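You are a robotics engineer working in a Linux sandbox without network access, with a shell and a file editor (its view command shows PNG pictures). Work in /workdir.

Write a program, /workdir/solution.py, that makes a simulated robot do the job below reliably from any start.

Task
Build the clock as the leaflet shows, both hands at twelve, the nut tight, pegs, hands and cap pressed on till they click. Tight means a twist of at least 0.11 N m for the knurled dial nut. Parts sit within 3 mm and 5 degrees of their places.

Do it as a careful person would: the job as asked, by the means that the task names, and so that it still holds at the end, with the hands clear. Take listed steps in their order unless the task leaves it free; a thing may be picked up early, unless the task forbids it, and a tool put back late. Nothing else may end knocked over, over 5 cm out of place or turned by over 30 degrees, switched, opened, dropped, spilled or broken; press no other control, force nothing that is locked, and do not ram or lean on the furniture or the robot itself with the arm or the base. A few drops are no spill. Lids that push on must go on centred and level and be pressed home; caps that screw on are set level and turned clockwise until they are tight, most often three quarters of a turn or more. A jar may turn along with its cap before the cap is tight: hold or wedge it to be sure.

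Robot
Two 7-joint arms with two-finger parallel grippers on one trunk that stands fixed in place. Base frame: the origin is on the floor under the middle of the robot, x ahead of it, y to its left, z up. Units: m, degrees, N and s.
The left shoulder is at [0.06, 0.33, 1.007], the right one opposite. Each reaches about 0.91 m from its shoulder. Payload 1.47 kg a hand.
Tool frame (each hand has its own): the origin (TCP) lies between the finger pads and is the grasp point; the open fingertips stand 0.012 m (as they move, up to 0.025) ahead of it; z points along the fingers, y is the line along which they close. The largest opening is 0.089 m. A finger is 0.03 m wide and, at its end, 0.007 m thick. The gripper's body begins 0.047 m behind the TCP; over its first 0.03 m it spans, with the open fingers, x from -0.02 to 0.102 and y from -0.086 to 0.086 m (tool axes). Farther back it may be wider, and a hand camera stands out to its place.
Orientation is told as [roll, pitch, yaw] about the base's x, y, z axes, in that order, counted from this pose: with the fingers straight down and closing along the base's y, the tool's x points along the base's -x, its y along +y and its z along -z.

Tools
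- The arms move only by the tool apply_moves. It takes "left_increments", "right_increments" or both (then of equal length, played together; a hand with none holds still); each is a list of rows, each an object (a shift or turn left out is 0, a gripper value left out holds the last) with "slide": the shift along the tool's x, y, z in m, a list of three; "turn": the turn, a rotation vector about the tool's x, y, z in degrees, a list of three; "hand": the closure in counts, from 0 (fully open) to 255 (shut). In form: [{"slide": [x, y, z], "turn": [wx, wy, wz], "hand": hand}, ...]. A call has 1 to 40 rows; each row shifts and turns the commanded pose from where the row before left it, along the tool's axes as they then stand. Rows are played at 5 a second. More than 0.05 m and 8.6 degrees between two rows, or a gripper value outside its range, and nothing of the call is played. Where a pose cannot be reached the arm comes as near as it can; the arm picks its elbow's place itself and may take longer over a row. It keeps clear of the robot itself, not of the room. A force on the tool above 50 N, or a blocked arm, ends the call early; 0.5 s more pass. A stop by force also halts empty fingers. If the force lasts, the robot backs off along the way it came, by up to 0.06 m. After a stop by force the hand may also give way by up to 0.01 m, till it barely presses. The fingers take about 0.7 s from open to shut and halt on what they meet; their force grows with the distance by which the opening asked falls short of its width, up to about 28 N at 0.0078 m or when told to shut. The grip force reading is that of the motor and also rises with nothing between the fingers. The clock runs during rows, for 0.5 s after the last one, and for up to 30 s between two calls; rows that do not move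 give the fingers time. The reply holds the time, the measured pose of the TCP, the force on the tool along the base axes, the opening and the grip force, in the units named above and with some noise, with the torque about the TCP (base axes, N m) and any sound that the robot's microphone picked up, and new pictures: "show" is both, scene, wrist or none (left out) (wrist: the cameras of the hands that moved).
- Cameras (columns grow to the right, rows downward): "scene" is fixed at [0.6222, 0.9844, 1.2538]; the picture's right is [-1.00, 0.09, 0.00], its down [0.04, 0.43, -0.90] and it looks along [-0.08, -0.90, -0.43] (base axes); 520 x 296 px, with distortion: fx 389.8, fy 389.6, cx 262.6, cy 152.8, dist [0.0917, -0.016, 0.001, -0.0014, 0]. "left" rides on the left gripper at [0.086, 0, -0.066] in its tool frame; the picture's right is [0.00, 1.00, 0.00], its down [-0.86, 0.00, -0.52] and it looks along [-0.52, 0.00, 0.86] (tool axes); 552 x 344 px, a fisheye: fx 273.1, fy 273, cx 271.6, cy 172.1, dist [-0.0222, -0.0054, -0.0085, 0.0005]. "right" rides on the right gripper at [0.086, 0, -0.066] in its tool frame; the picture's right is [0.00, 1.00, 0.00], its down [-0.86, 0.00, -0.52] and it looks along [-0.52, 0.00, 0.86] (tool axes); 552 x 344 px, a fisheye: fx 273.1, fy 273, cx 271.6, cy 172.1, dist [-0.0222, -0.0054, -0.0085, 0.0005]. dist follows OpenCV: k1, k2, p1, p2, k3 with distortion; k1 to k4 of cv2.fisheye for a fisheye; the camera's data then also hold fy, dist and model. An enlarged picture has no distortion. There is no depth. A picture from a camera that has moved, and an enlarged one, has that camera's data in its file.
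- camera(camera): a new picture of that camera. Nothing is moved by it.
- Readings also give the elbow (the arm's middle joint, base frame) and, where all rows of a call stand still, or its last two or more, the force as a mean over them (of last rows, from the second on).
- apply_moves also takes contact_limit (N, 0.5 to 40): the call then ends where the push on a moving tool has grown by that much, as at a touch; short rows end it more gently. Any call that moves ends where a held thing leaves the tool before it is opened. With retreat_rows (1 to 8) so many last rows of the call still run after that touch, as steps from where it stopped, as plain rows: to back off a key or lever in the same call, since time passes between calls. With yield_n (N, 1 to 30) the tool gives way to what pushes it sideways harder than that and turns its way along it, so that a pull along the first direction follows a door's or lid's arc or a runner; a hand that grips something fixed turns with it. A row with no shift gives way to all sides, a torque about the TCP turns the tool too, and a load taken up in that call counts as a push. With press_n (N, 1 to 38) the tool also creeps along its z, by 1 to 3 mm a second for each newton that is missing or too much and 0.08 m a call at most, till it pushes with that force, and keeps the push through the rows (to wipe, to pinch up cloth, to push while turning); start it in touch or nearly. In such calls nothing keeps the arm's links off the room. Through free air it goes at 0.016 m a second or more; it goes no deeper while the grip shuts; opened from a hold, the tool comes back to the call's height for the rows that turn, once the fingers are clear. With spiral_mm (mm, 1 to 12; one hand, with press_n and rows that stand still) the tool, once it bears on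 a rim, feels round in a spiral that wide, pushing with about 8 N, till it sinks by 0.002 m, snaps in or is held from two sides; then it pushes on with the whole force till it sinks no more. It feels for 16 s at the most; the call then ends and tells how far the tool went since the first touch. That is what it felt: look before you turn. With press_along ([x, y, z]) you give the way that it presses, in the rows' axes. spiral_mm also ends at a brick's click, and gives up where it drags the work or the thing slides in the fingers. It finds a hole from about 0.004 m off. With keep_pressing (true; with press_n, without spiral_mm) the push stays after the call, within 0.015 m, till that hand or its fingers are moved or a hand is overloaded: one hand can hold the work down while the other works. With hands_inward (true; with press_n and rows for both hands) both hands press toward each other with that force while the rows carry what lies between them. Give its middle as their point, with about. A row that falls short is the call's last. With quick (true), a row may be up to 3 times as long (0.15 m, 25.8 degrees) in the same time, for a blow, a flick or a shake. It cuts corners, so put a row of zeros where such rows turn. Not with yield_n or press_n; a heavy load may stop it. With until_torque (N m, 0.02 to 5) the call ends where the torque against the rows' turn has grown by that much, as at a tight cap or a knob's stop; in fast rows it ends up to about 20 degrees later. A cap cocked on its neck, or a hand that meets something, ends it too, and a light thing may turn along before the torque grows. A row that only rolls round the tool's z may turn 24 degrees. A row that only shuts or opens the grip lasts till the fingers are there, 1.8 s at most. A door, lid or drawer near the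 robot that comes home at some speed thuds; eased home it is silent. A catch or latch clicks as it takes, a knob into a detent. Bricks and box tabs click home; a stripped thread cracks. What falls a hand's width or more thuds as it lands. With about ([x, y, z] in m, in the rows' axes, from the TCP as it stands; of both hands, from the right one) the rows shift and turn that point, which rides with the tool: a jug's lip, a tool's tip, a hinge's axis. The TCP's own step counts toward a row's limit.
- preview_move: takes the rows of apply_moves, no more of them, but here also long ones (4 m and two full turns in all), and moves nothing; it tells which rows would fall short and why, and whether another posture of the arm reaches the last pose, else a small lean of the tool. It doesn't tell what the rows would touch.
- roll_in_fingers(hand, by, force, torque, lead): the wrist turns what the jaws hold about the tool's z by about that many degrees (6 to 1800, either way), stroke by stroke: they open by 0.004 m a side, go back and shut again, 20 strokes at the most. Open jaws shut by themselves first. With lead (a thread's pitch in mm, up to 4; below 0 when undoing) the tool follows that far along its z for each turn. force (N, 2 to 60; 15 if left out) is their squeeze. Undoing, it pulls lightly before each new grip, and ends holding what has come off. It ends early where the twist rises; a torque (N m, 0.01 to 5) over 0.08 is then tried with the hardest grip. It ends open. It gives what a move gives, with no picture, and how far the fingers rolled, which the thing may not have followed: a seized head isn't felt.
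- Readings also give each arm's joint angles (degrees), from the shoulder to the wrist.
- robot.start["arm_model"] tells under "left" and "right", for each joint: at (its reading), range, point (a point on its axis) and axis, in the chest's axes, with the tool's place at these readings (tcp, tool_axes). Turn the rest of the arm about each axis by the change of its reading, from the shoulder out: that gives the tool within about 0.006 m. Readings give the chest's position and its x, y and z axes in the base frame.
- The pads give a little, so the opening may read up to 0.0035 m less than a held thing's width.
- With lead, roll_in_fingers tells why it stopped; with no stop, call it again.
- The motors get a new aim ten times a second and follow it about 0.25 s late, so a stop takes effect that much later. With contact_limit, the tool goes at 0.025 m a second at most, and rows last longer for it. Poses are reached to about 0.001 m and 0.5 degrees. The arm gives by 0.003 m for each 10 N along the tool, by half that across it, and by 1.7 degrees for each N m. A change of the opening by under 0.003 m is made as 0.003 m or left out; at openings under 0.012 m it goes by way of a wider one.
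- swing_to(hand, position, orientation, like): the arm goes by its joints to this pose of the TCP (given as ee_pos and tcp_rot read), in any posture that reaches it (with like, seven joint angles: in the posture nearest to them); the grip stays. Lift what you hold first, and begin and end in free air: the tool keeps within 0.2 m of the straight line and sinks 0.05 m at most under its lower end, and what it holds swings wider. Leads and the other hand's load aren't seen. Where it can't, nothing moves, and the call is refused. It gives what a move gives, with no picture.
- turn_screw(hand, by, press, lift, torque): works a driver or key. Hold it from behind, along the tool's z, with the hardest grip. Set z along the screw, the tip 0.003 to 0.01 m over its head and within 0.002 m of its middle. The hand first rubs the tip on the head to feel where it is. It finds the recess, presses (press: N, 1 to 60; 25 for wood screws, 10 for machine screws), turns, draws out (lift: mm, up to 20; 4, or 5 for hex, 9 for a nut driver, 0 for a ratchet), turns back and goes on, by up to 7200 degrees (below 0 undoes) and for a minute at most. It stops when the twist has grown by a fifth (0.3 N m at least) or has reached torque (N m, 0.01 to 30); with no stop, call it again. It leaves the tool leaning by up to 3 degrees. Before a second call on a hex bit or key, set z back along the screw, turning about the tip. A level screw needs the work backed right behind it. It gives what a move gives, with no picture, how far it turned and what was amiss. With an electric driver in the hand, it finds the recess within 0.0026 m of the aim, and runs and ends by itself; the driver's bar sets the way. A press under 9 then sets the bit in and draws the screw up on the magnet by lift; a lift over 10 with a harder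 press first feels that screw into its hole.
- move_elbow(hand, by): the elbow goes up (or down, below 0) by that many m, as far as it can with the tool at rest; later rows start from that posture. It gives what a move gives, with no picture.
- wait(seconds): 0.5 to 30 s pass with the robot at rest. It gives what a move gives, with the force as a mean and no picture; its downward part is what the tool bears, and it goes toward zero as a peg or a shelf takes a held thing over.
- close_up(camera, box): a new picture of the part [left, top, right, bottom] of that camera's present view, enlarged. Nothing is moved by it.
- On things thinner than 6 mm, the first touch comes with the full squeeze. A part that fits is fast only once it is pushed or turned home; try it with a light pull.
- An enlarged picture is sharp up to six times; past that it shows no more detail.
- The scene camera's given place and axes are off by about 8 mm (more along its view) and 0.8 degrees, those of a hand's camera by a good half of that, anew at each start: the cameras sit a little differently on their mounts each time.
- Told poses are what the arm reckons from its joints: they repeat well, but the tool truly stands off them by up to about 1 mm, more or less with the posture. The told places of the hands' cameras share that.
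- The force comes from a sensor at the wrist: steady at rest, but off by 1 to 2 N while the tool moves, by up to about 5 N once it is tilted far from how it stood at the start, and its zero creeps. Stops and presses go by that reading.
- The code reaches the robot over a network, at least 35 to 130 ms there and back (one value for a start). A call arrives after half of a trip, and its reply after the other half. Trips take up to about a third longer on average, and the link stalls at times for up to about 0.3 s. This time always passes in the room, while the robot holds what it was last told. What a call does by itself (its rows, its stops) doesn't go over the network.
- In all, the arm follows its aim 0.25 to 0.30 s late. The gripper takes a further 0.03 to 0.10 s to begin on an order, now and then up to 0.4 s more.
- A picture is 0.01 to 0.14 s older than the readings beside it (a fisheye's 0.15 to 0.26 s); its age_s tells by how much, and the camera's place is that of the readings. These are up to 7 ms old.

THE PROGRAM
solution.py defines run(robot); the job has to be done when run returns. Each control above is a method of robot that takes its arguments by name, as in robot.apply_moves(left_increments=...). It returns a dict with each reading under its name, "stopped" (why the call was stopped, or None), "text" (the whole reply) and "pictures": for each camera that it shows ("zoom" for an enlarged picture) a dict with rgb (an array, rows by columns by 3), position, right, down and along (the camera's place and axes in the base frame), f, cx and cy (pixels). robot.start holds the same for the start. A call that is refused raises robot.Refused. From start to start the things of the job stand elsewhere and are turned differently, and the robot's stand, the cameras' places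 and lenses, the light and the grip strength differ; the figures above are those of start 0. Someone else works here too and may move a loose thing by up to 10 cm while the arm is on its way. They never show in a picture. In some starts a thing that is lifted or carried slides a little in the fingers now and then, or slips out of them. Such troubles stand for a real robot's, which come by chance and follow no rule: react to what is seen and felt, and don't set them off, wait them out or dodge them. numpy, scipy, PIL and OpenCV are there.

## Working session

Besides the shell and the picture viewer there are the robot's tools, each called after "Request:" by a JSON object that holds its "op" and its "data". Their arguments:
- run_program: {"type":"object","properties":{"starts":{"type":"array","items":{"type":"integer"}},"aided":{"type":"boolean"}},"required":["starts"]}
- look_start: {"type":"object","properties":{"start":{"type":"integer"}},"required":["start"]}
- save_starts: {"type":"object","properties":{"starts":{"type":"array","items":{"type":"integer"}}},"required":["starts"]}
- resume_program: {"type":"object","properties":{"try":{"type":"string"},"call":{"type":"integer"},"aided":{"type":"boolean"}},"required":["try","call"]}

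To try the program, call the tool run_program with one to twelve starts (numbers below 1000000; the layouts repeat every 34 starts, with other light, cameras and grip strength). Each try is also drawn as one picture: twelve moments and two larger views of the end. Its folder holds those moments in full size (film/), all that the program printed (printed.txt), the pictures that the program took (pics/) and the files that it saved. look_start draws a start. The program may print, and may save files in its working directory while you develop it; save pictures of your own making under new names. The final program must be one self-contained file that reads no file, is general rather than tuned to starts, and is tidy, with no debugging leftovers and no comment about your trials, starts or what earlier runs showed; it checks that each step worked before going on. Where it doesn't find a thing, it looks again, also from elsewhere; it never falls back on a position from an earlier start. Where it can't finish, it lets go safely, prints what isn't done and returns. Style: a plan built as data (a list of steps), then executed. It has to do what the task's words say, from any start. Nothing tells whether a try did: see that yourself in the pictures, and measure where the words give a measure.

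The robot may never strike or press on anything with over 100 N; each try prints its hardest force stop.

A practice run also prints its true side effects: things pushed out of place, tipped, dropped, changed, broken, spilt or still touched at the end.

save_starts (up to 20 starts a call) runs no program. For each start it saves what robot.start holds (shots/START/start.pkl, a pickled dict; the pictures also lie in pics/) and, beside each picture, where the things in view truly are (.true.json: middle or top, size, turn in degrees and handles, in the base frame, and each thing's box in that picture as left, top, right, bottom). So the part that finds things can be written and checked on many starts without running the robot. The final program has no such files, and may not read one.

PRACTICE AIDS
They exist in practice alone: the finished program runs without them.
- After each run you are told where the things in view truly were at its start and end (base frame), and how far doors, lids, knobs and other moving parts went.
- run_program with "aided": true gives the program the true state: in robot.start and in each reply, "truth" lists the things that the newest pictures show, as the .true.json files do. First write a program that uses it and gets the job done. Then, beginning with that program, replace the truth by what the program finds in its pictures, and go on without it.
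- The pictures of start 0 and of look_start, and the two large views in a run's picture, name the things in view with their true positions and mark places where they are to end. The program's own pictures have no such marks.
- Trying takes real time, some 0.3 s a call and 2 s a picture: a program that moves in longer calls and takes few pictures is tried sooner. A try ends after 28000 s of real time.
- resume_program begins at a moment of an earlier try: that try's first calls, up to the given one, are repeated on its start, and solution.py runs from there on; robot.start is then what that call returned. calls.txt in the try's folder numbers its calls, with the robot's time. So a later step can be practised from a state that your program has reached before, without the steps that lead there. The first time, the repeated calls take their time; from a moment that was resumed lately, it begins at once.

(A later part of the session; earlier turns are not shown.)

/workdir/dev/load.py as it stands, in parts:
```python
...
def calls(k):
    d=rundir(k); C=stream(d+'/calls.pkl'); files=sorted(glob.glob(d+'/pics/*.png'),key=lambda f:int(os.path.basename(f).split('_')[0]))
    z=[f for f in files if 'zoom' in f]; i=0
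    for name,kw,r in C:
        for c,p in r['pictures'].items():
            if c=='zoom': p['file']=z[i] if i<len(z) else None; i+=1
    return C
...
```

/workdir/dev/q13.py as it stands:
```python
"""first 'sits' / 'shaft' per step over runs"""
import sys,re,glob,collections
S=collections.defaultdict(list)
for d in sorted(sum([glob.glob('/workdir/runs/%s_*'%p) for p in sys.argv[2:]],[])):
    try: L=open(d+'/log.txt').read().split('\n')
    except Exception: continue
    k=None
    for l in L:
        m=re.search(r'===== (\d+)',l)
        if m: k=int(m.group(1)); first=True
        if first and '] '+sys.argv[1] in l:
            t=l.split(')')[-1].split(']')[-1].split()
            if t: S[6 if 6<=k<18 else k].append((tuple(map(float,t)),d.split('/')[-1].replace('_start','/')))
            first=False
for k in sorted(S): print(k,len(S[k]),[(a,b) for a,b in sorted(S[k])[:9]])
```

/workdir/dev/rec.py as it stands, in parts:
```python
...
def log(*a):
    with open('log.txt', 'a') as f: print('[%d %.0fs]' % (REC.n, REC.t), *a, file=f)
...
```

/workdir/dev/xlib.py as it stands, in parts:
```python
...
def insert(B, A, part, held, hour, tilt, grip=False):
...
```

View /workdir/runs/061_start153/film.png

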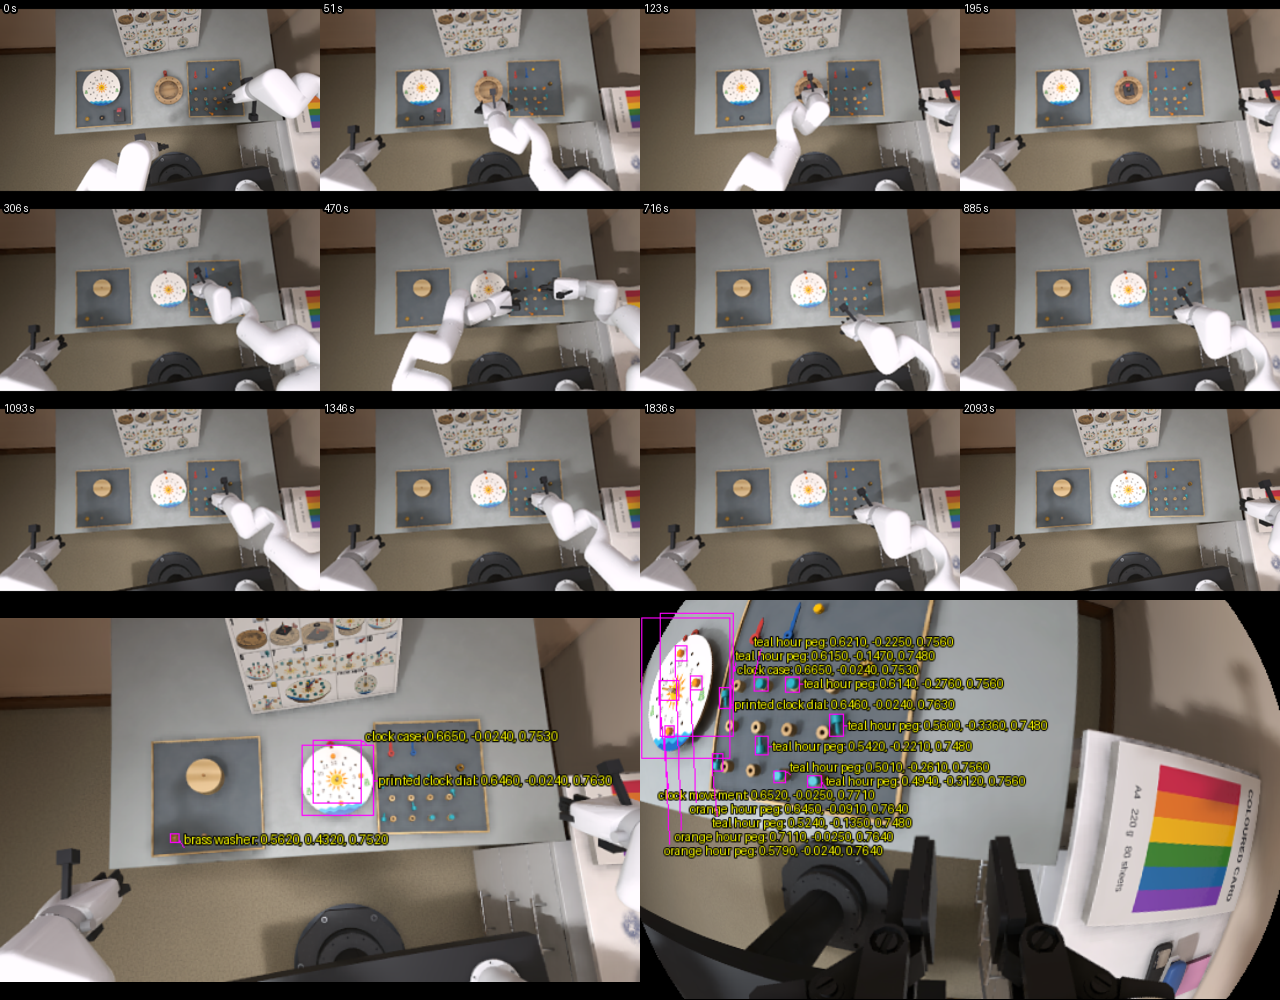

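```bash
cd /workdir && cat dev/cl.py; sed -n 148,165p runs/061_start153/log.txt | cut -c1-200 | grep -v spot; python dev/cl.py 061_start153 400 414
```

```text
"""cl.py run first last: calls in brief"""
import sys; sys.path.insert(0,'/workdir/dev')
from load import *
C=calls(sys.argv[1])
for i in range(int(sys.argv[2]),min(int(sys.argv[3])+1,len(C))):
    n,kw,r=C[i]; s=kw.get('hand') or ('left' if 'left_increments' in kw else 'right' if 'right_increments' in kw else None)
    if s is None: print(i,n); continue
    o={k:(np.round(v,3).tolist() if not isinstance(v,(str,bool)) else v) for k,v in kw.items() if 'increments' not in k and k!='hand' and (k!='like' or 'refused' in r)}
    if n=='swing_to' and 'refused' not in r: o={}
    print(i,n[:5],s[0],len(kw.get(s+'_increments',[])),o or '',*([r['refused']] if 'refused' in r else [r[s+'_ee_pos'],r[s+'_tcp_rot'],'F',r[s+'_force'],'w',r[s+'_opening'],*([np.round(r[s+'_joint angles']).astype(int).tolist()] if len(sys.argv)>4 else []),(r['stopped'] or '')[:50]]))
[382 522s] ===== 8 press an orange peg in at 6 cpu 19
[382 522s] SAVED 8 call 382
[398 542s] inspect orange peg ([480.6, -233.5, 748.3], [40.2, -83.1, 40.4]) tilt 90 0.91 40.2
[398 542s] relocate  gap 1.9
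[405 555s] close [0.4, 0.1, 0.0] 0.98 w 23.8 cost 1.61 ([-6.4, -0.1, 23.5], [50.5, 69.6, -40.0])
[409 561s] picked [-0.2, -0.1, 0.5] w 24.1 [0.5 0.4 1.4] 27.9
[410 563s] weight [ 0.  -0.3  0.1]
[412 566s] TROUBLE stopped in row 4 (right hand): the held thing left the tool; the commanded pose is now the measured one
[421 578s] clock right [-0.2, 0.6, 0.0] -0.13
[422 578s] sits ([-1.8, 0.8, 10.2], [-0.0, -0.0, -0.0]) 0.1 1.6
[446 604s] inspect orange peg ([606.6, -327.6, 757.1], [0.4, -1.9, 91.4]) tilt 2 0.97 29.2
400 apply r 4  [0.5278, -0.2585, 0.9538] [-0.1, 16.1, -171.0] F [-0.6, 0.1, 0.1] w 0.014 
401 close_up
402 swing r 0  [0.508, -0.2463, 0.9077] [1.6, 2.4, -89.6] F [-0.4, 0.6, 0.2] w 0.014 
403 swing r 0  [0.4797, -0.2336, 0.8692] [-0.2, 13.0, -8.5] F [0.0, 0.1, 0.6] w 0.014 
404 apply r 6  [0.4795, -0.2329, 0.8076] [0.2, 13.1, -7.9] F [0.4, 0.5, 0.6] w 0.0328 
405 close_up
406 apply r 5  [0.4797, -0.2329, 0.7908] [0.2, 13.1, -7.9] F [-0.2, 0.5, 0.9] w 0.0328 
407 apply r 2  [0.4803, -0.2332, 0.7908] [-0.1, 12.8, -8.0] F [0.1, 0.0, 0.8] w 0.0328 
408 apply r 8 {'contact_limit': 3} [0.4796, -0.2333, 0.773] [-0.1, 12.8, -8.0] F [-0.2, 0.3, 0.7] w 0.0328 
409 apply r 2  [0.4799, -0.2333, 0.7732] [0.0, 13.3, -8.0] F [0.5, 0.4, 1.4] w 0.0241 
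410 apply r 6  [0.4795, -0.2332, 0.7766] [-0.1, 13.3, -8.0] F [0.1, 0.3, 0.7] w 0.0241 
411 apply r 3  [0.4793, -0.2333, 0.791] [-0.1, 13.3, -8.0] F [-0.1, 0.4, 0.7] w 0.0241 
412 apply r 4  [0.4793, -0.2331, 0.8692] [0.0, 13.0, -7.6] F [0.1, 0.1, 0.7] w 0.0 stopped in row 4 (right hand): the held thing left
413 apply l 2  [0.4583, 0.4807, 1.0069] [0.0, 24.9, 180.0] F [0.7, -0.2, 0.5] w 0.0202 
414 apply r 2  [0.4793, -0.2331, 0.8691] [0.0, 13.1, -7.6] F [0.0, 0.1, 0.6] w 0.0 
```

```bash
cd /workdir && sed -n 97,128p runs/061_start146/log.txt | cut -c1-220 | grep -v spot; python dev/cl.py 061_start146 312 326;  python dev/cl.py 061_start146 345 356
```

```text
[222 300s] ===== 6 press an orange peg in at 12 cpu 14
[222 300s] SAVED 6 call 222
[236 316s] inspect orange peg ([729.1, -383.3, 750.4], [-85.1, -57.6, -84.9]) tilt 90 0.88 41.7
[236 316s] relocate  gap 4.2
[242 323s] close [-0.5, 0.6, 0.0] 0.77 w 22.1 cost 0.19 ([0.0, -1.3, 20.1], [69.2, 69.2, -69.3])
[247 330s] picked [0.2, 0.5, 1.0] w 22.1 [0.2 0.2 0.2] 27.7
[248 332s] weight [-0.1  0.2 -0.1]
[253 340s] laid [704.0, -432.7, 751.3] worth 6.3 [0.2, 0.2, -1.1]
[267 358s] inspect orange peg ([705.2, -432.6, 749.2], [-96.5, -46.9, -96.0]) tilt 90 0.83 38.5
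[270 362s] close [-1.3, -1.2, 0.0] 1.0 w 4.8 cost 0.38 ([18.5, 0.0, 19.8], [0.1, 89.8, 0.1])
[274 368s] picked [-0.4, 0.2, 0.6] w 4.8 [ 0.   0.5 -0.1] 26.3
[275 370s] weight [-0.1  0.1  0.2]
[282 379s] in hand [-0.1, 0.0, 0.0] [-0.3 -0.1 -0. ] 1.0
[287 387s] meet [589.7, -224.5, 842.9] [1.3, -1.2, 0.1] 1.0 tilt 45 [ -30.4   36.1   17.9  112.4   69.6   67.6 -175.3] [ 25.8  62.3   3.5  72.4 -77.9 -47.2  14.7]
[289 390s] taken [0.1, -0.6, 0.2] w 12.2 [-0.3  0.1 -0.1]
[295 400s] REFUSED swing_to it found no way there; nothing moved
[299 405s] hole [[0.3, 0.0, 0.0]]
[300 405s] in hand [0.0, 0.1, -0.1] [-0.3 -0.4  0. ] 0.95
[302 409s] face -2.1
[308 416s] feel [0.0, 0.0, 0.0] [0.1, -0.8, 8.5] through 9.3
[322 435s] TROUBLE stopped in row 4 (left hand): the arm was blocked; the commanded pose is now the measured one
[331 448s] clock left [0.2, -0.4, 0.0] 0.84
[332 448s] sits ([-1.2, 0.2, 7.9], [0.0, -0.0, 0.2]) 0.58 28.1
[340 462s] fingertips tilt 16 height 4.5
[352 479s] TROUBLE stopped in row 4 (right hand): the arm was blocked; the commanded pose is now the measured one
[361 491s] clock right [23.1, 1.1, 0.0] 6.68
[362 491s] sits ([1.3, 1.5, 4.2], [-0.0, 0.0, -0.1]) 0.09 1.8
312 apply l 4  [0.7837, -0.1005, 0.8052] [-0.2, 45.7, 148.9] F [1.0, -0.6, 7.9] w 0.0122 
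313 apply l 4  [0.7836, -0.1004, 0.8047] [-0.2, 45.8, 148.9] F [-0.1, 0.0, 9.7] w 0.0122 
314 apply l 4  [0.7831, -0.1001, 0.8018] [-0.2, 46.0, 148.9] F [1.7, -1.1, 9.6] w 0.0122 
315 apply l 4  [0.7831, -0.1001, 0.8017] [-0.3, 46.2, 148.9] F [1.0, -0.5, 11.8] w 0.0122 
316 apply l 4  [0.7832, -0.1, 0.8014] [-0.2, 46.4, 148.9] F [0.0, -0.3, 14.5] w 0.0122 
317 apply l 4  [0.7838, -0.0997, 0.8008] [-0.3, 46.6, 148.9] F [0.7, 0.0, 15.9] w 0.0122 
318 apply l 4  [0.7833, -0.0996, 0.8006] [-0.3, 47.0, 148.9] F [1.6, -0.9, 17.3] w 0.0122 
319 apply l 4  [0.7838, -0.0999, 0.7999] [-0.4, 47.1, 148.9] F [1.5, 0.8, 19.7] w 0.0122 
320 apply l 4  [0.7839, -0.0997, 0.7997] [-0.4, 47.4, 148.9] F [2.2, 0.5, 21.4] w 0.0122 
321 apply l 4  [0.7837, -0.0996, 0.7996] [-0.4, 47.6, 148.9] F [2.9, 0.1, 22.8] w 0.0122 
322 apply l 4  [0.7817, -0.0993, 0.7991] [-0.3, 47.6, 148.9] F [-4.2, 1.7, 2.9] w 0.0122 stopped in row 4 (left hand): the arm was blocked;
323 apply l 2  [0.7818, -0.0993, 0.7991] [-0.3, 47.6, 148.9] F [-3.9, 1.4, 2.8] w 0.0122 
324 apply l 2  [0.7817, -0.0993, 0.799] [-0.3, 47.6, 148.9] F [-0.4, 0.1, -0.4] w 0.019 
325 apply r 2  [0.4607, -0.4802, 1.0078] [0.0, 24.8, 180.0] F [-0.2, 0.5, -0.3] w 0.0139 
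326 apply l 9  [0.7838, -0.0999, 0.8633] [-0.3, 47.6, 148.9] F [-0.4, 0.1, -0.7] w 0.019 
345 apply r 4  [0.7943, -0.1015, 0.8087] [0.1, 17.1, -162.7] F [0.3, 0.7, 13.9] w 0.0 
346 apply r 4  [0.7943, -0.1013, 0.8079] [0.2, 17.3, -162.7] F [0.3, 0.1, 16.2] w 0.0 
347 apply r 4  [0.7943, -0.1013, 0.8079] [0.2, 17.5, -162.7] F [0.9, 0.6, 17.8] w 0.0 
348 apply r 4  [0.7945, -0.1015, 0.8077] [0.2, 17.8, -162.7] F [1.4, 1.1, 20.0] w 0.0 
349 apply r 4  [0.7954, -0.1017, 0.8076] [0.2, 18.0, -162.7] F [2.4, 0.7, 22.2] w 0.0 
350 apply r 4  [0.7953, -0.1017, 0.8075] [0.2, 18.3, -162.7] F [2.2, 0.6, 24.9] w 0.0 
351 apply r 4  [0.7951, -0.1016, 0.8074] [0.3, 18.4, -162.7] F [2.5, 0.2, 26.6] w 0.0 
352 apply r 4  [0.7948, -0.1016, 0.8091] [0.2, 18.5, -162.7] F [-1.6, 0.4, 3.3] w 0.0 stopped in row 4 (right hand): the arm was blocked
353 apply l 2  [0.4606, 0.4801, 1.008] [0.0, 25.1, -180.0] F [-0.6, 0.1, -0.4] w 0.019 
354 apply r 2  [0.7953, -0.1016, 0.8091] [0.2, 18.6, -162.7] F [-1.5, 0.7, 3.3] w 0.0 
355 apply r 2  [0.7962, -0.1015, 0.8075] [0.2, 18.4, -162.7] F [-0.7, 0.1, -1.8] w 0.0122 
356 apply l 3  [0.4606, 0.48, 1.0083] [0.0, 25.1, -180.0] F [-0.5, 0.1, -0.2] w 0.019 
```

```bash
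cd /workdir && sed -n 128,192p runs/061_start146/log.txt | cut -c1-200 | grep "press\|=====\|fingertips\|sits\|meet"; grep -c "was blocked" runs/0{42,43,44,46,53,61}_*/log.txt | grep -v ":0"; python - <<'E'
import sys; sys.path.insert(0,'/workdir/dev')
from load import *
C=calls('061_start146')
for i in (321,322,352):
    print(C[i][1]); print(C[i][2]['text'][:900]); print()
E
```

```text
[412 554s] press 0:-0 2:0.7 4:1 6:1.7 8:2.1 9:2.5 9:5.4 12:5.5 14:5.8 16:6.3 17:6.5 19:7.2 21:7.3 22:7.4 0:-0 2:0.1 5:0.2 8:0.3 11:0.4 13:0.5 16:1.3 17:1.4 20:1.6 22:1.7 24:1.8 26:2 0:-0 3:-0.1 4:1.2 
[420 562s] sits ([-0.5, -0.1, 3.3], [0.0, -0.0, -0.0]) 0.52 28.7
[420 562s] ===== 7 press an orange peg in at 3 cpu 20
[482 648s] meet [590.7, -224.3, 842.7] [0.7, -1.6, 0.1] 1.0 tilt 45 [ -27.5   35.8   14.9  111.9   70.5   68.8 -175.3] [ 25.7  62.3   3.6  72.3 -78.1 -47.   14.8]
[513 691s] press 0:-0 2:0.1 4:0.7 6:1.3 6:3.7 9:3.9 10:4.2 12:4.8 14:5.1 16:5.9 15:9.6 [-0.6, 0.3, -9.6] True
[521 700s] sits ([-1.0, 1.8, 7.5], [-0.0, -0.0, 0.5]) 0.91 23.4
[521 700s] ===== 8 press an orange peg in at 6 cpu 26
[587 788s] meet [590.7, -224.5, 843.8] [0.4, -2.0, 0.0] 0.99 tilt 30 [ -21.5   29.    10.2  117.4   74.7   62.8 -175.3] [ 26.4  55.7   4.5  79.9 -77.9 -38.3  13.8]
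[621 833s] press 0:-0 3:0.4 5:1.2 6:1.6 9:2.3 9:5.6 11:5.7 15:5.7 17:6.3 19:7.1 21:7.2 24:7.9 25:9.5 26:10.6 24:15.7 [-2.6, 0.1, -15.7] True
[629 842s] sits ([-0.5, 0.3, 0.9], [-0.0, 0.0, 0.4]) 0.94 23.2
[629 842s] ===== 9 press an orange peg in at 9 cpu 29
runs/044_start2/log.txt:1
runs/044_start6/log.txt:1
runs/046_start44/log.txt:1
runs/053_start78/log.txt:1
runs/061_start146/log.txt:2
{'left_increments': [{'slide': [-0.000948689655392815, 1.580162456736779e-05, 0.00044558383182410525], 'turn': [0.0, 0.0, 0.0]}, {'slide': [-0.000948689655392815, 1.580162456736779e-05, 0.00044558383182410525], 'turn': [0.0, 0.0, 0.0]}, {'slide': [-0.000948689655392815, 1.580162456736779e-05, 0.00044558383182410525], 'turn': [0.0, 0.0, 0.0]}, {'slide': [0, 0, 0]}]}
time: 433.5
left_ee_pos: [0.7837, -0.0996, 0.7996]
left_tcp_rot: [-0.4, 47.6, 148.9]
left_force: [2.9, 0.1, 22.8]
left_moment: [-0.07, -0.31, 0.05]
left_opening: 0.0122
left_grasp_force: 28.0
left_joint angles: [30.6, 69.1, 0.1, 59.5, -1.0, 3.8, 0.7]
left_elbow: [0.3122, 0.1812, 1.063]
right_ee_pos: [0.4602, -0.4801, 1.0081]
right_tcp_rot: [0.0, 24.9, 180.0]
right_force: [-0.2, 0.5, -0.4]
right_moment: [-0.09, -0.06, -0.02]
right_opening: 0.0139
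right_grasp_force: 0.0
right_joint angles: [-24.2, -25.1, 0.0, 142.6, 15.3, 40.6, -33.9]
right_elbow: [-0.01, -0.299, 1.2951]
left joints allow a turn about the tool's z of: [210.0, -210.0]
chest position: [-0.0005, 0.0002, 1.007]
chest axes: [[1.0, 0.0, 0.0005], [0.0, 1.0, -0.0001], [-0.0005, 0.0001, 1.0]]

{'left_increments': [{'slide': [-0.000879892086546387, 1.0865391062657617e-05, 0.0005193461885734523], 'turn': [0.0, 0.0, 0.0]}, {'slide': [-0.000879892086546387, 1.0865391062657617e-05, 0.0005193461885734523], 'turn': [0.0, 0.0, 0.0]}, {'slide': [-0.000879892086546387, 1.0865391062657617e-05, 0.0005193461885734523], 'turn': [0.0, 0.0, 0.0]}, {'slide': [0, 0, 0]}]}
time: 435.4
left_ee_pos: [0.7817, -0.0993, 0.7991]
left_tcp_rot: [-0.3, 47.6, 148.9]
left_force: [-4.2, 1.7, 2.9]
left_moment: [0.06, 0.09, 0.0]
left_opening: 0.0122
left_grasp_force: 28.0
left_joint angles: [30.6, 68.5, 0.1, 60.7, -1.1, 3.2, 0.7]
left_elbow: [0.3109, 0.181, 1.0661]
right_ee_pos: [0.4605, -0.4802, 1.0078]
right_tcp_rot: [0.0, 24.9, 180.0]
right_force: [-0.2, 0.5, -0.4]
right_moment: [-0.09, -0.06, -0.03]
right_opening: 0.0139
right_grasp_force: 0.0
right_joint angles: [-24.2, -25.1, 0.0, 142.6, 15.3, 40.6, -33.9]
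right_elbow: [-0.01, -0.299, 1.2951]
left joints allow a turn about the tool's z of: [210.0, -210.0]
chest position: [-0.0002, 0.0001, 1.007]
chest axes: [[1.0, 0.0, 0.0002], [0.0, 1.0, 0.0], [-0.0002, 0.0, 1.0]]
stops so far: 1
stopped in row 4 (left hand): the arm was blocked; the commanded pose is now the measured one

{'right_increments': [{'slide': [-0.0005834813776355552, 7.714546070339576e-06, 0.0008598322298070957], 'turn': [0.0, 0.0, 0.0]}, {'slide': [-0.0005834813776355552, 7.714546070339576e-06, 0.0008598322298070957], 'turn': [0.0, 0.0, 0.0]}, {'slide': [-0.0005834813776355552, 7.714546070339576e-06, 0.0008598322298070957], 'turn': [0.0, 0.0, 0.0]}, {'slide': [0, 0, 0]}]}
time: 478.6
left_ee_pos: [0.4607, 0.4801, 1.0079]
left_tcp_rot: [0.0, 25.1, -180.0]
left_force: [-0.6, 0.1, -0.4]
left_moment: [0.02, -0.1, 0.0]
left_opening: 0.019
left_grasp_force: 0.1
left_joint angles: [-23.9, -25.2, -0.2, 142.7, 15.3, 40.4, -33.9]
left_elbow: [-0.0111, 0.299, 1.2938]
right_ee_pos: [0.7948, -0.1016, 0.8091]
right_tcp_rot: [0.2, 18.5, -162.7]
right_force: [-1.6, 0.4, 3.3]
right_moment: [-0.09, 0.0, -0.02]
right_opening: 0.0
right_grasp_force: 22.0
right_joint angles: [17.4, 59.8, -0.1, 57.8, -0.1, 43.8, 0.2]
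right_elbow: [0.3271, -0.2471, 1.1088]
right joints allow a turn about the tool's z of: [190.0, -190.0]
chest position: [-0.0, -0.0001, 1.0069]
chest axes: [[1.0, 0.0, 0.0001], [0.0, 1.0, 0.0], [-0.0001, 0.0, 1.0]]
stops so far: 2
stopped in row 4 (right hand): the arm was blocked; the commanded pose is now the measured one
```

```bash
cd /workdir && cat > dev/q20.py <<'E'
import re,glob,sys
for f in sorted(sum([glob.glob('runs/%s_*/log.txt'%r) for r in sys.argv[1:]],[])):
    out=[];step=None;tips=False
    for l in open(f):
        m=re.search(r'===== (\d+)',l)
        if m: step=int(m[1]); out.append(' ')
        if 'fingertips' in l: tips=True
        if '] press ' in l:
            loads=[int(a) for a in re.findall(r'(-?\d+):',l)]
            out.append(('f' if tips else '')+str(max(loads))+('' if 'True' in l else '!')); tips=False
        if 'was blocked' in l: out.append('B')
    print(f[5:-8].replace('start',''),re.sub(' +',' ',''.join(out)))
E
python dev/q20.py 046 053 061
```

```text
046_34  23 23 12 19 19 18 24 19 20 13 24 13 5 11 17
046_35  22 27!f26 17 20 25 25!f22 13 15 17 20 24 20 6 12 21
046_36  14 26! 25 20 16 26 24 15 20 20 19 20 9 10 20
046_38  26!f22 12 16 23 16 20 22 26 26 14 26 15 8 13 18
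046_39  24 22 15 18 12 20 23 13 22 14 17 25 12 9 16
046_44  12 Bf26 23 14 11 16 17 26 13 20 25 16 9 11 13
046_45  17 15 16 13 18 14 18 16 26!f22 23 12 18 
046_48  18 28!f24 20 19 23 14 17 20 23 16 12 17 16 6 17
046_49  
046_50  16 18 24 12 11 12 10 15 22 15 20 22 
046_52  
046_53  17 28!f15 16 23 11 19 16 20 12 23 17 20 
053_74  20 12 19 24 23 23 21 20 22 12 22 22 8 6 27
053_75  14 24 14 23 13 21 21 25 22 11 22 18 12 9 13
053_76  18 14 19 17 17 17 14 22 23 14 18 20 16 8 23
053_77  28!f14 12 19 22 24 17 12 18 25 21 14 22 12 14 11
053_78  11 Bf24 22 18 13 14 22 12 22 27!f24 23 14 8 4 19
053_79  20 18 20 21 17 19 16 19 22 25 15 17 8 14 16
053_80  13 14 17 15 16 24 19 25 24 18 24 13 11 12 17
053_81  13 17 15 18 21 12 21 19 20 17 23 25 6 12 18
053_82  16 14 24 21 24 11 10 25 18 17 24 16 5 14 25
053_83  12 23 24 20 20 19 22 12 17 24 25 19 11 11 15
053_84  22 12 24 24 14 14 10 15 23 18 21 25 9 9 25
053_85  26!f17 16 12 25 14 23 18 16 17 26 17 22 5 5 22
061_146  BBf26 16 26 
061_147  17 23 25 12 12 15 19 12 22 16 25 20 9 6 16
061_148  21 16 12 14 24 16 23 12 14 20 13 14 6 12 15
061_149  18 12 15 20 14 21 15 13 24 13 12 13 12 9 20
061_150  20 14 20 13 21 24 24 13 11 25!f20 16 26 13 10 18
061_151  12 16 16 14 20 15 23 12 18 21 16 12 7 5 24
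061_152  26 20 10 26!f22 20 13 21 23 24 17 21 16 9 13 12
061_153  28!f19 15 22 
061_154  
061_155  24 16 22 17 21 21 10 17 21 24 20 18 11 10 19
061_170  24 18 20 26!f18 19 24 24 18 21 20 18 15 5 11 21
061_171  27!f21 14 17 17 12 14 15 14 24 21 13 
```

```bash
cd /workdir && sed -n 69,82p runs/061_start154/log.txt | cut -c1-160 | grep -v spot; python dev/cl.py 061_start154 130 138; sed -n 73,97p runs/061_start151/log.txt | cut -c1-160 | grep -v spot; python dev/cl.py 061_start151 212 219; head -3 dev/q13.py dev/q15.py
```

```text
[116 132s] ===== 4 put the rubber washer on the shaft cpu 9
[116 132s] SAVED 4 call 116
[128 145s] inspect rubber washer ([518.4, 340.0, 756.8], [-1.6, -0.3, -0.7]) tilt 2 0.61 17.0
[131 150s] close [1.1, 0.4, 0.0] 0.8 w 27.1 cost 0.20 ([-14.6, 0.0, 22.6], [154.1, 1.4, 88.4])
[136 157s] TROUBLE stopped in row 5 (left hand): the held thing left the tool; the commanded pose is now the measured one
[146 171s] clock right [0.2, 0.2, 0.0] 3.53
130 apply l 6  [0.5062, 0.3396, 0.8157] [0.4, 60.2, -178.3] F [-0.9, -1.8, -2.0] w 0.036 
131 close_up
132 apply l 5  [0.5073, 0.3406, 0.7989] [-0.7, 60.4, -179.7] F [-1.1, -1.6, -2.1] w 0.036 
133 apply l 2  [0.5073, 0.3407, 0.7989] [0.2, 59.7, -179.0] F [-1.0, -1.5, -2.2] w 0.036 
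134 apply l 2  [0.5073, 0.3399, 0.799] [0.1, 59.8, -179.0] F [-1.0, -1.8, -2.3] w 0.036 
135 apply l 8 {'contact_limit': 3} [0.5069, 0.3402, 0.7805] [-0.2, 60.2, -179.3] F [-0.7, -1.3, -1.3] w 0.036 
136 apply l 5  [0.5068, 0.3404, 0.7808] [-0.1, 60.2, -179.2] F [-0.7, -2.1, -1.7] w 0.0185 stopped in row 5 (left hand): the held thing left 
137 apply l 2  [0.5069, 0.3404, 0.7808] [-0.1, 60.2, -179.1] F [-0.8, -1.9, -2.2] w 0.0235 
138 apply r 2  [0.4599, -0.4802, 1.0074] [-0.1, 25.1, -179.9] F [-0.3, -0.3, 0.0] w 0.0305 
[189 246s] ===== 4 put the rubber washer on the shaft cpu 15
[189 246s] SAVED 4 call 189
[209 276s] inspect rubber washer ([593.4, 269.6, 744.5], [0.1, -0.5, 0.8]) tilt 0 0.84 15.5
[212 280s] close [0.1, 0.0, 0.0] 1.0 w 23.4 cost 0.00 ([-13.2, 0.0, 23.3], [-163.6, 10.2, -67.0])
[217 288s] TROUBLE stopped in row 2 (left hand): the held thing left the tool; the commanded pose is now the measured one
[227 301s] clock right [-0.1, -0.3, 0.0] -2.11
212 close_up
213 apply l 5  [0.587, 0.2705, 0.7881] [0.5, 45.1, 174.3] F [-0.2, -0.2, 0.6] w 0.0327 
214 apply l 2  [0.5859, 0.2705, 0.7883] [-0.2, 45.0, 173.8] F [-0.1, -0.1, 0.5] w 0.0327 
215 apply l 2  [0.587, 0.2704, 0.7883] [-0.2, 45.0, 173.9] F [-0.1, -0.2, 0.5] w 0.0327 
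216 apply l 8 {'contact_limit': 3} [0.5863, 0.2703, 0.7697] [0.1, 45.1, 173.8] F [-0.3, -0.2, 0.7] w 0.0327 
217 apply l 5  [0.5865, 0.2699, 0.7699] [0.1, 45.1, 173.3] F [-0.1, -0.2, 0.4] w 0.02 stopped in row 2 (left hand): the held thing left 
218 apply l 2  [0.5864, 0.2699, 0.7698] [0.1, 45.1, 173.3] F [0.0, -0.2, 0.6] w 0.02 
219 apply r 2  [0.4586, -0.4805, 1.0072] [0.1, 25.0, 180.0] F [-0.4, -0.1, 0.6] w 0.03 
==> dev/q13.py <==
"""first 'sits' / 'shaft' per step over runs"""
import sys,re,glob,collections
S=collections.defaultdict(list)

==> dev/q15.py <==
"""q15.py step run...: replays the inspections of a step"""
import sys,time; sys.path.insert(0,'/workdir/dev')
from replay import *
```

```bash
cd /workdir && sed -n 351,400p runs/061_start171/log.txt | cut -c1-140 | grep -v "spot\|clock\|weight\|SAVED"; python dev/cl.py 061_start171 1138 1140;  python dev/cl.py 061_start171 1212 1214; sed -n 97,560p runs/061_start151/log.txt | grep -v "spot\|clock \|weight\|SAVED\|shaft\|sits" | cut -c1-130 | tail -42
```

```text
[1067 1431s] ===== 15 press a teal peg in at 8 cpu 42
[1083 1451s] inspect teal peg ([624.0, -405.0, 754.9], [-5.2, -90.3, -5.2]) tilt 90 0.85 40.9
[1083 1451s] relocate  gap 11.8
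[1089 1459s] close [1.1, -0.4, 0.0] 1.0 w 11.9 cost 0.15 ([4.3, 0.0, 20.2], [-126.8, -0.0, 127.8])
[1092 1464s] picked [0.3, 0.1, 0.2] w 12.1 [ 0.2 -0.4  1.1] 28.3
[1098 1477s] laid [713.3, -295.0, 755.5] worth 5.9 [0.7, -0.6, -0.7]
[1112 1493s] inspect teal peg ([712.9, -294.0, 753.1], [-66.4, -70.8, -66.5]) tilt 90 0.99 41.2
[1115 1498s] close [0.5, -0.1, 0.0] 1.0 w 4.7 cost 0.38 ([18.5, 0.0, 19.9], [0.1, 90.2, 0.1])
[1118 1503s] picked [0.2, 0.0, -0.2] w 4.9 [ 0.2 -0.4  1. ] 25.6
[1125 1512s] in hand [-0.3, 0.1, 0.0] [-0.3  0.4  0. ] 0.99
[1130 1520s] meet [591.3, -211.0, 842.9] [0.6, -0.7, 0.0] 1.0 tilt 30 [ -19.2   28.6    9.4  117.7   75.8   62.5 -175.2] [ 25.4  54.6   4.2 
[1132 1523s] taken [0.3, 0.0, -0.3] w 12.1 [1.6 0.8 0.4]
[1138 1533s] REFUSED swing_to it found no way there; nothing moved
[1140 1536s] TROUBLE stopped (left hand): the held thing left the tool; the commanded pose is now the measured one
[1149 1544s] sits ([0.0, 0.0, 0.0], [0.0, 0.0, 0.0]) 0.0 0.0
[1163 1567s] inspect teal peg ([658.3, -85.6, 773.0], [55.2, -77.8, 54.7]) tilt 91 0.41 21.0
[1176 1581s] inspect teal peg ([634.8, -188.2, 753.6], [50.6, -79.5, 50.4]) tilt 90 0.98 40.4
[1176 1581s] relocate  gap 2.5
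[1182 1591s] close [0.4, -0.1, 0.0] 1.0 w 13.7 cost 1.74 ([-5.0, -1.1, 24.7], [-142.0, 11.4, 87.5])
[1185 1596s] picked [0.1, -0.1, -0.1] w 12.4 [ 0.1 -0.4  1.9] 27.6
[1191 1608s] laid [718.3, -303.8, 755.4] worth 6.3 [-0.3, 1.1, -1.6]
[1205 1626s] inspect teal peg ([718.6, -300.6, 753.2], [72.3, -68.5, 71.2]) tilt 91 1.0 40.7
[1208 1630s] close [0.4, 0.2, 0.0] 1.0 w 4.7 cost 0.38 ([18.5, 0.0, 19.9], [0.0, 89.1, 0.0])
[1211 1635s] picked [-0.2, -0.2, -0.2] w 4.9 [ 0.2 -0.7  1. ] 26.1
[1214 1640s] TROUBLE stopped in row 4 (right hand): the held thing left the tool; the commanded pose is now the measured one
[1223 1650s] sits ([0.0, 0.0, 0.0], [0.0, 0.0, 0.0]) 0.0 0.0
[1234 1661s] inspect teal peg ([713.0, -258.9, 753.3], [72.6, -67.3, 72.3]) tilt 90 1.0 40.8
[1237 1666s] close [0.1, 0.0, 0.0] 1.0 w 4.7 cost 0.88 ([18.5, 0.0, 19.9], [-0.0, 89.8, -0.0])
[1242 1673s] picked [-0.6, 0.2, 0.6] w 4.9 [ 0.3 -0.5  1.1] 26.2
1138 apply l 1  [0.5769, -0.1954, 0.8767] [-48.0, 48.0, 50.2] F [0.3, 0.9, -0.1] w 0.0121 
1139 swing l 0  [0.6214, -0.1744, 0.913] [-41.8, 50.7, 73.1] F [0.3, 0.8, -0.2] w 0.0121 
1140 swing l 0  [0.6419, -0.117, 0.9242] [-24.0, 45.5, 105.6] F [-1.1, 1.0, 0.6] w 0.0 stopped (left hand): the held thing left the tool;
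1212 apply r 6  [0.7177, -0.2822, 0.7765] [-0.1, 0.0, 93.2] F [0.2, -0.5, 0.8] w 0.0043 
1213 apply r 3  [0.7172, -0.2821, 0.7904] [0.0, 0.0, 93.2] F [0.2, -0.4, 0.8] w 0.0043 
1214 apply r 4  [0.7177, -0.2813, 0.8735] [-0.1, 0.0, 93.2] F [0.2, -0.5, 1.0] w 0.0 stopped in row 4 (right hand): the held thing left
[465 598s] TROUBLE no rubber washer is found
[658 835s] inspect rubber washer ([576.5, 285.7, 736.9], [-0.4, 0.2, 0.4]) tilt 0 1.0 28.2
[661 840s] close [0.1, 0.0, 0.0] 1.0 w 23.4 cost 0.15 ([-14.9, 0.0, 22.7], [-152.1, 27.5, -74.5])
[666 848s] picked [0.7, -0.6, 3.4] w 21.6 [-0.6 -0.8  4.7] 5.4
[668 851s] TROUBLE stopped in row 3 (left hand): the held thing left the tool; the commanded pose is now the measured one
[689 884s] feel [0.0, 0.0, 0.0] [-0.2, 0.1, -0.3] through 8.8
[696 892s] TROUBLE the part does not sit in its place
[714 913s] inspect rubber washer ([577.1, 285.4, 736.7], [-0.2, 0.1, 1.1]) tilt 0 1.0 28.0
[717 918s] close [0.1, -0.5, 0.0] 1.0 w 23.4 cost 0.20 ([-14.6, 0.0, 22.7], [-153.2, 8.2, -88.7])
[722 926s] picked [0.9, 0.8, 3.7] w 21.3 [-0.1 -0.4  5.2] 5.2
[724 929s] TROUBLE stopped in row 3 (left hand): the held thing left the tool; the commanded pose is now the measured one
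[742 955s] feel [0.0, 0.0, 0.0] [-0.6, 0.5, -1.0] through 8.8
[749 963s] TROUBLE the part does not sit in its place
[767 986s] inspect rubber washer ([577.9, 284.9, 736.8], [-0.1, 0.0, 0.0]) tilt 0 1.0 27.9
[770 991s] close [0.0, -0.2, 0.0] 1.0 w 23.4 cost 0.70 ([-15.3, 0.0, 22.7], [-150.2, 47.4, -57.7])
[773 998s] picked [0.4, 0.4, 1.9] w 22.7 [ 0.5 -0.4  4.1] 10.6
[774 999s] TROUBLE stopped in row 5 (left hand): the held thing left the tool; the commanded pose is now the measured one
[791 1025s] feel [0.0, 0.0, 0.0] [-0.1, 0.1, 0.3] through 8.8
[798 1032s] TROUBLE the part does not sit in its place
[816 1055s] inspect rubber washer ([579.1, 287.9, 736.7], [-0.6, 0.1, 0.2]) tilt 1 1.0 28.4
[820 1061s] close [0.3, -0.1, 0.0] 1.0 w 23.4 cost 0.35 ([-14.6, 0.0, 22.7], [-146.1, 26.0, -84.3])
[825 1069s] TROUBLE stopped in row 3 (left hand): the held thing left the tool; the commanded pose is now the measured one
[846 1096s] inspect rubber washer ([579.1, 296.4, 736.9], [-0.6, 0.2, 1.2]) tilt 1 1.0 28.7
[849 1101s] close [0.4, 0.0, 0.0] 1.0 w 23.4 cost 0.15 ([-14.9, 0.0, 22.7], [-152.5, 27.2, -74.5])
[854 1109s] picked [0.4, 1.4, 1.8] w 23.5 [-0.2 -0.3  0.7] 14.0
[864 1127s] feel [0.0, 0.0, 0.0] [-0.7, 0.1, -0.5] through 8.8
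[878 1152s] ram 0 [0.3, 0.0, -1.1]
[884 1160s] ===== 5 put the dial on cpu 44
[889 1169s] twelve [1.73 0.47 0.11 0.   0.01 0.   0.04 0.01 0.   0.   0.21 0.34]
```

```bash
cd /workdir && ls runs/061_start154 runs/061_start154/pics | head -20; cat dev/q15.py; sed -n '/^class Part/,/^class Peg/p' src/c_parts.py; sed -n '/^class Washer/,/^class Nut/p' src/c_parts.py
```

```text
runs/061_start154:
calls.pkl
calls.txt
d0057_over.jpg
d0060_over.jpg
d0068_dial.jpg
d0075_over.jpg
d0086_inspect.jpg
d0089_close.jpg
d0100_hand.jpg
d0115_clock.jpg
d0116_sits.jpg
d0119_over.jpg
d0128_inspect.jpg
d0131_close.jpg
d0146_clock.jpg
d0147_sits.jpg
d0162_over.jpg
d0165_over.jpg
d0168_over.jpg
"""q15.py step run...: replays the inspections of a step"""
import sys,time; sys.path.insert(0,'/workdir/dev')
from replay import *
step=int(sys.argv[1]); holes=[]
g['log']=lambda *a: holes.append(a[0].split()[-1]) if 'cap hole' in a[0] else None
for d in sorted(sum([glob.glob('/workdir/runs/%s*'%p) for p in sys.argv[2:]],[])):
    run=os.path.basename(d)
    if not os.path.exists(d+'/state_%d.pkl'%step): continue
    B,F=bench(run,step); C=F.C; k=None; part=PLAN[step][1](B,*PLAN[step][2:]).part; n=0
    for l in open(d+'/log.txt'):
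        m=re.search(r'===== (\d+)',l)
        if m: k=int(m.group(1))
        if k==step and '] inspect' in l and n<int(os.environ.get("N",4)):
            n+=1; i=int(l[1:].split()[0]); ix=[j for j in range(i-14,i+1) if C[j][0]=='close_up'][-3:]
            av=[view_at(B,C,j) for j in ix]; arm=av[0][0]; views=[v for _,v in av]
            spot=np.array(eval(re.search(r'\((\[.*?\])',l).group(1)))/1000; holes.clear(); t=time.time()
            S=part.sightings(views,B.on_table(arm,spot),0.025,B.rests_at(arm,part,spot),3)[:1]
            print(run,i,'was',' '.join(l.split()[-3:]),'now',[(round(angle_between(p.R[:,2],UP)),round((np.vstack(part.solid(p))[:,2].min()-arm.clock.p[2])/B.mm,1).item(),round(float(q),2),round(float(part.likeness(views,p)),1)) for p,q in S],holes[:3],'%.1fs'%(time.time()-t))
class Part:
    """A kind of part: its shape, which stands on z = 0, and how to tell it in a picture."""

    name, colour, pieces = "", "", []
    rests = (TRAY_FLOOR, 0.0)      # heights at which it may lie
    spared = np.zeros((0, 3))      # points of it that the fingers keep off
    plain = 18.0                   # its likeness in a plain view
    side, keyed, soft = "right", False, False

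    def __init__(self, mm):
        self.mm = mm

    def field(self, view):
        return view.tint(self.colour)

    def layers(self, view, pose):
        """Pairs of a field and the pieces whose outline shows in it."""
        return [(self.field(view), self.pieces)]

    @property
    def extent(self):
        """The radius of a ball about its origin that holds it, with some room."""
        return np.linalg.norm(np.vstack(self.pieces), axis=1).max() * self.mm + 0.01

    def tipping(self, pose):
        """By how many degrees it has to be tipped to fall on a better face."""
        return 60 if is_lying(pose) else 0

    def convinces(self, views, pose):
        """Whether what was fitted is this part and not something like it."""
        return self.likeness(views, pose) > 0.4 * self.plain

    def solid(self, pose, pieces=None):
        return [pose(piece * self.mm) for piece in pieces or self.pieces]

    def chart(self, view, middle, height, half):
        pitch = max(0.35 * MM, 1 / view.scale_at(middle))
        return Chart(view, Pose(middle + height * self.mm * UP), half, pitch)

    def likeness(self, views, pose):
        """By how much the fields fall across the outline, summed along it."""
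        total = 0.0
        for view in views:
            step = 1.5 * MM * view.scale_at(pose.p)
            for field, pieces in self.layers(view, pose):
                solid = self.solid(pose, pieces)
                ends, shares, normals = outline(view, solid, step)
                pixels = view.pixels(between(solid, ends, shares))
                total += np.sum(sample(field, pixels - step * normals) - sample(field, pixels + step * normals))
        return total / len(views)

    def fit(self, views, pose, spread):
        """The pose that fits the pictures, and how well; spread is along the pose's own axes (mm, degrees)."""
        def shape(pieces):
            return lambda x: self.solid(pose.nudged(x), pieces)

        spread = np.maximum(spread, 1e-3) * np.repeat([MM, np.pi / 180], 3)
        sights = [(view, field, shape(pieces)) for view in views for field, pieces in self.layers(view, pose)]
        x, quality = fit_outline(sights, np.zeros(6), spread)
        return pose.nudged(x), quality

    def fit_at_rest(self, views, pose):
        """Like fit, for a part that lies somewhere; its height is free only if there are several views."""
        upright, several = np.abs(pose.R[2]) > 0.7, len(views) > 1
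        return self.fit(views, pose, np.r_[np.where(upright, 3.0 * several, 3.0),
                                           np.where(upright, 8.0, 1.5 * several)])

    def fit_leaning(self, views, pose):
        """Like fit, for a part that is propped up on something."""
        guesses = [pose.turned(level(heading), slope, pose.p) + rise * MM * UP
                   for heading, slope, rise in product(range(0, 360, 30), (20, 40), (-2, 2, 6))]
        return self.fit(views, max(guesses, key=lambda guess: self.likeness(views, guess)), (3, 3, 3, 15, 15, 5))

    def sightings(self, views, middle, half, rests, tries, may_rest=lambda pose, rest: True):
        """The poses at which the part may lie about a point of the table, each with its quality, the best first."""
        guesses = [guess for rest in rests for guess in self.guesses(views[-1], middle + rest * self.mm * UP, half)
                   if may_rest(guess, rest)]
        groups = []
        for guess in sorted(guesses, key=lambda guess: -self.likeness(views, guess)):
            group = next((group for group in groups if apart(group[0].p, guess.p) < 0.011), None)
            groups.append([guess]) if group is None else group.append(guess)
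        merit = lambda fit: fit[1] * self.likeness(views, fit[0])
        return sorted((max((self.fit_at_rest(views, guess) for guess in group[:tries]), key=merit)
                       for group in groups[:12]), key=merit, reverse=True)


class Movement(Part):
    name, colour, width, height = "movement", "red", 52.8, 16.0
    side, keyed, plain = "left", True, 42.0
    body = block((-28.5, 28.5), (-25.5, 25.5), (0, 16))
    label = block((18.4, 29.2), (-10.4, 10.4), (15.9, 16))
    tab = block((28, 39.7), (-9.4, 9.4), (0, 5.7))
    shaft = [cylinder(3.6, 16, 30), cylinder(2.7, 30, 39), turned_part((1.6, 39), (1.6, 52), (1.1, 52.5))]
    pieces, spared = [body, label, tab, *shaft], block((35, 39), range(-9, 10, 3), (3, 5.7))

    def layers(self, view, pose):
        return [(self.field(view), [self.label, self.tab]), (view.light, self.shaft)]

    def guesses(self, view, floor, half):
        red, brass = self.field(view), view.tint("wood", ("grey",))
        chart, found = self.chart(view, floor, 16, half + 0.025), []
        probes = [(red, block((20, 24, 28), (-8, 0, 8), (16,)), 1), (red, block((32, 38), (-7, 7), (5,)), 0.5),
                  (red, block((20, 26), (-14, 14), (16,)), -0.5), (red, block((14,), (-8, 0, 8), (16,)), -0.5),
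                  (brass, circle(2.8, 22, 6), 0.7), (brass, circle(15, 16, 8), -1)]
        for spot in blobs(chart, red, 5 * MM, 0.3, 0.02)[:4]:
            origins = spot + MM * block(range(-9, 10, 3), range(-9, 10, 3), (0,))
            pose, score = best_heading(view, origins, probes, self.mm)
            found += [pose] * int(score > 1.0)
        return found


class Shaft(Part):
    """The movement, told by the brass of its shaft alone."""

    name, pieces, rests = "movement", Movement.shaft[::2], (TRAY_FLOOR,)
    width, height, plain = 3.2, 52.5, 34.0

    def field(self, view):
        return view.tint("yellow", ("grey", "red"))

    def guesses(self, view, floor, half):
        return [Pose(floor + shift) for shift in MM * block(range(-14, 15, 2), range(-14, 15, 2), (0,))]


class Sleeve(Part):
    """The movement's white sleeve, seen against the dial's sun or against brass."""

    pieces = [cylinder(2.7, 37, 45), cylinder(1.6, 45, SHAFT_TIP)]

    def field(self, view):
        return view.tint("grey", ("yellow",))


class Dial(Part):
    name, side, thickness = "dial", "left", 3.8
    rests, pieces = (38.6,), [cylinder(DIAL_RADIUS, 0, thickness)]
    holes = ring_places(np.array([0, 0, thickness, RING_RADIUS, 0]))

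    def fit_holes(self, view, pose, spread=(20, 20, 20, 5, 5, 10)):
        """Its pose from its twelve holes, starting from a guess."""
        holes, spread, x = self.holes * self.mm, np.array(spread) * np.repeat([MM, np.pi / 180], 3), np.zeros(6)
        for slack in (0.014, 0.003):
            face = pose.nudged(x) @ Pose(self.thickness * self.mm * UP)
            seen = dark_holes(Chart(view, face, 0.1, 0.3 * MM), 2.9 * self.mm)
            hours, found = match(pose.nudged(x)(holes), seen, slack)
            if len(hours) < 6:
                raise Trouble("the dial is not where it should be")
            misses = lambda x: (view.pixels(pose.nudged(x)(holes[hours])) - view.pixels(seen[found])).ravel()
            x = least_squares(lambda x: np.r_[misses(x), x / spread], x, x_scale=spread, loss="soft_l1").x
        return pose.nudged(x)

    def guesses(self, view, floor, half):
        holes = dark_holes(Chart(view, Pose(floor + self.thickness * self.mm * UP), half, 0.5 * MM), 2.9 * self.mm)
        found = []
        for ring in rings_among(holes, 8):
            headings = ring[4] + np.arange(0, 360, 30)
            scores = [self.signs_of_twelve(view, ring, heading) for heading in headings]
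            log('twelve', np.round(scores, 2))
            if max(scores) > 0.4:
                middle = view.pose.p + (ring[:3] - view.pose.p) * RING_RADIUS * self.mm / ring[3]
                found.append(Pose(middle - self.thickness * self.mm * UP, spin(UP, headings[np.argmax(scores)])))
        return found

    @staticmethod
    def signs_of_twelve(view, ring, heading):
        """How plainly the rim has a dark notch at this heading and the blue wave opposite."""
        rim = ring[:3] + ring[3] * 84 / RING_RADIUS * np.array([level(heading + turn)
                                                                for turn in (0, -7, 7, 155, 180, 205)])
        seen, pixels = view.unhidden(rim), view.pixels(rim)
        light, blue = sample(view.light, pixels), sample(view.tint("blue", ("grey",)), pixels) * seen
        return max(light[1:3].min() - light[0], 0) * seen[:3].all() + blue[3:].mean()


class RoundPart(Part):
    radius, height, contrast = 0.0, 0.0, 0.25

    @property
    def pieces(self):
        return [cylinder(self.radius, 0, self.height)]

    @property
    def width(self):
        return 2 * self.radius

    def guesses(self, view, floor, half):
        chart = self.chart(view, floor, self.height / 2, half)
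        spots = round_spots(chart, self.field(view), (self.radius - 2) * self.mm,
                            (self.radius + 2.5) * self.mm, self.contrast)
        return [Pose(spot - self.height / 2 * self.mm * UP) for spot in spots]

    def centred(self, view, spot, floor, height, axis):
        """The pose with its z along the axis whose middle is so high, on the line of sight to the spot."""
        middle = view.on_plane(view.pixels(spot), floor + height * self.mm * UP)
        return Pose(middle - self.height / 2 * self.mm * axis, axes_about(axis, UP))

    def tint_on_top(self, view, pose, colour):
        return np.median(sample(view.tint(colour), view.pixels(pose(self.mm * circle(0.6 * self.radius, self.height)))))

    def overturned(self, pose):
        return pose @ Pose(self.height * self.mm * UP, spin([1, 0, 0], 180))

    def on_its_side(self, view, spot, floor, headings=range(-90, 90, 15)):
        return [self.centred(view, spot, floor, self.radius, level(heading)) for heading in headings]


class Brass(RoundPart):
    def field(self, view):
        return view.warmth

    def convinces(self, views, pose):
        """The hour hand's hub is as round and as warm, but red."""
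        return super().convinces(views, pose) and self.tint_on_top(views[-1], pose, "red") < 0.3


class Washer(RoundPart):
    side, rests = "left", (PIN_TOP, TRAY_FLOOR, 0.0)


class RubberWasher(Washer):
    name, radius, height, contrast, soft = "rubber washer", 12.0, 1.8, 0.12, True

    def field(self, view):
        return -view.light


class BrassWasher(Brass, Washer):
    name, radius, height, plain = "brass washer", 9.9, 1.6, 28.0


class Stub(RoundPart):
    """A part that is thick enough to lie on its side."""

    colour = "yellow"

    def guesses(self, view, floor, half):
        spots = blobs(self.chart(view, floor, self.radius, half), view.tint(self.colour), 3 * MM, 0.3, 0.012)[:4]
        return super().guesses(view, floor, half) + [
            pose for spot in spots for pose in self.on_its_side(view, spot, floor)]


class Nut(Brass, Stub):
    name, radius, height, plain = "nut", 9.6, 7.9, 27.0


class Cap(Stub):
    name, radius, height = "cap", 6.0, 9.0

    def tipping(self, pose):
        return 76 if pose.R[2, 2] < -0.7 else super().tipping(pose)

    def fit_at_rest(self, views, pose):
        """It stands on its top if its hole shows."""
        pose, quality = super().fit_at_rest(views, pose)
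        middle, around = (sample(views[-1].light, views[-1].pixels(pose(self.mm * points))) for points in (
            block((-1.2, 0, 1.2), (-1.2, 0, 1.2), (self.height,)), circle(4, self.height)))
        log('  cap hole %.2f' % (np.median(around) - np.sort(middle)[1]))
        if len(views) > 1 and is_upright(pose) and np.sort(middle)[1] < np.median(around) - 0.2:
            pose = self.overturned(pose)
        return pose, quality


class Peg(RoundPart):
class Washer(RoundPart):
    side, rests = "left", (PIN_TOP, TRAY_FLOOR, 0.0)


class RubberWasher(Washer):
    name, radius, height, contrast, soft = "rubber washer", 12.0, 1.8, 0.12, True

    def field(self, view):
        return -view.light


class BrassWasher(Brass, Washer):
    name, radius, height, plain = "brass washer", 9.9, 1.6, 28.0


class Stub(RoundPart):
    """A part that is thick enough to lie on its side."""

    colour = "yellow"

    def guesses(self, view, floor, half):
        spots = blobs(self.chart(view, floor, self.radius, half), view.tint(self.colour), 3 * MM, 0.3, 0.012)[:4]
        return super().guesses(view, floor, half) + [
            pose for spot in spots for pose in self.on_its_side(view, spot, floor)]


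class Nut(Brass, Stub):
```

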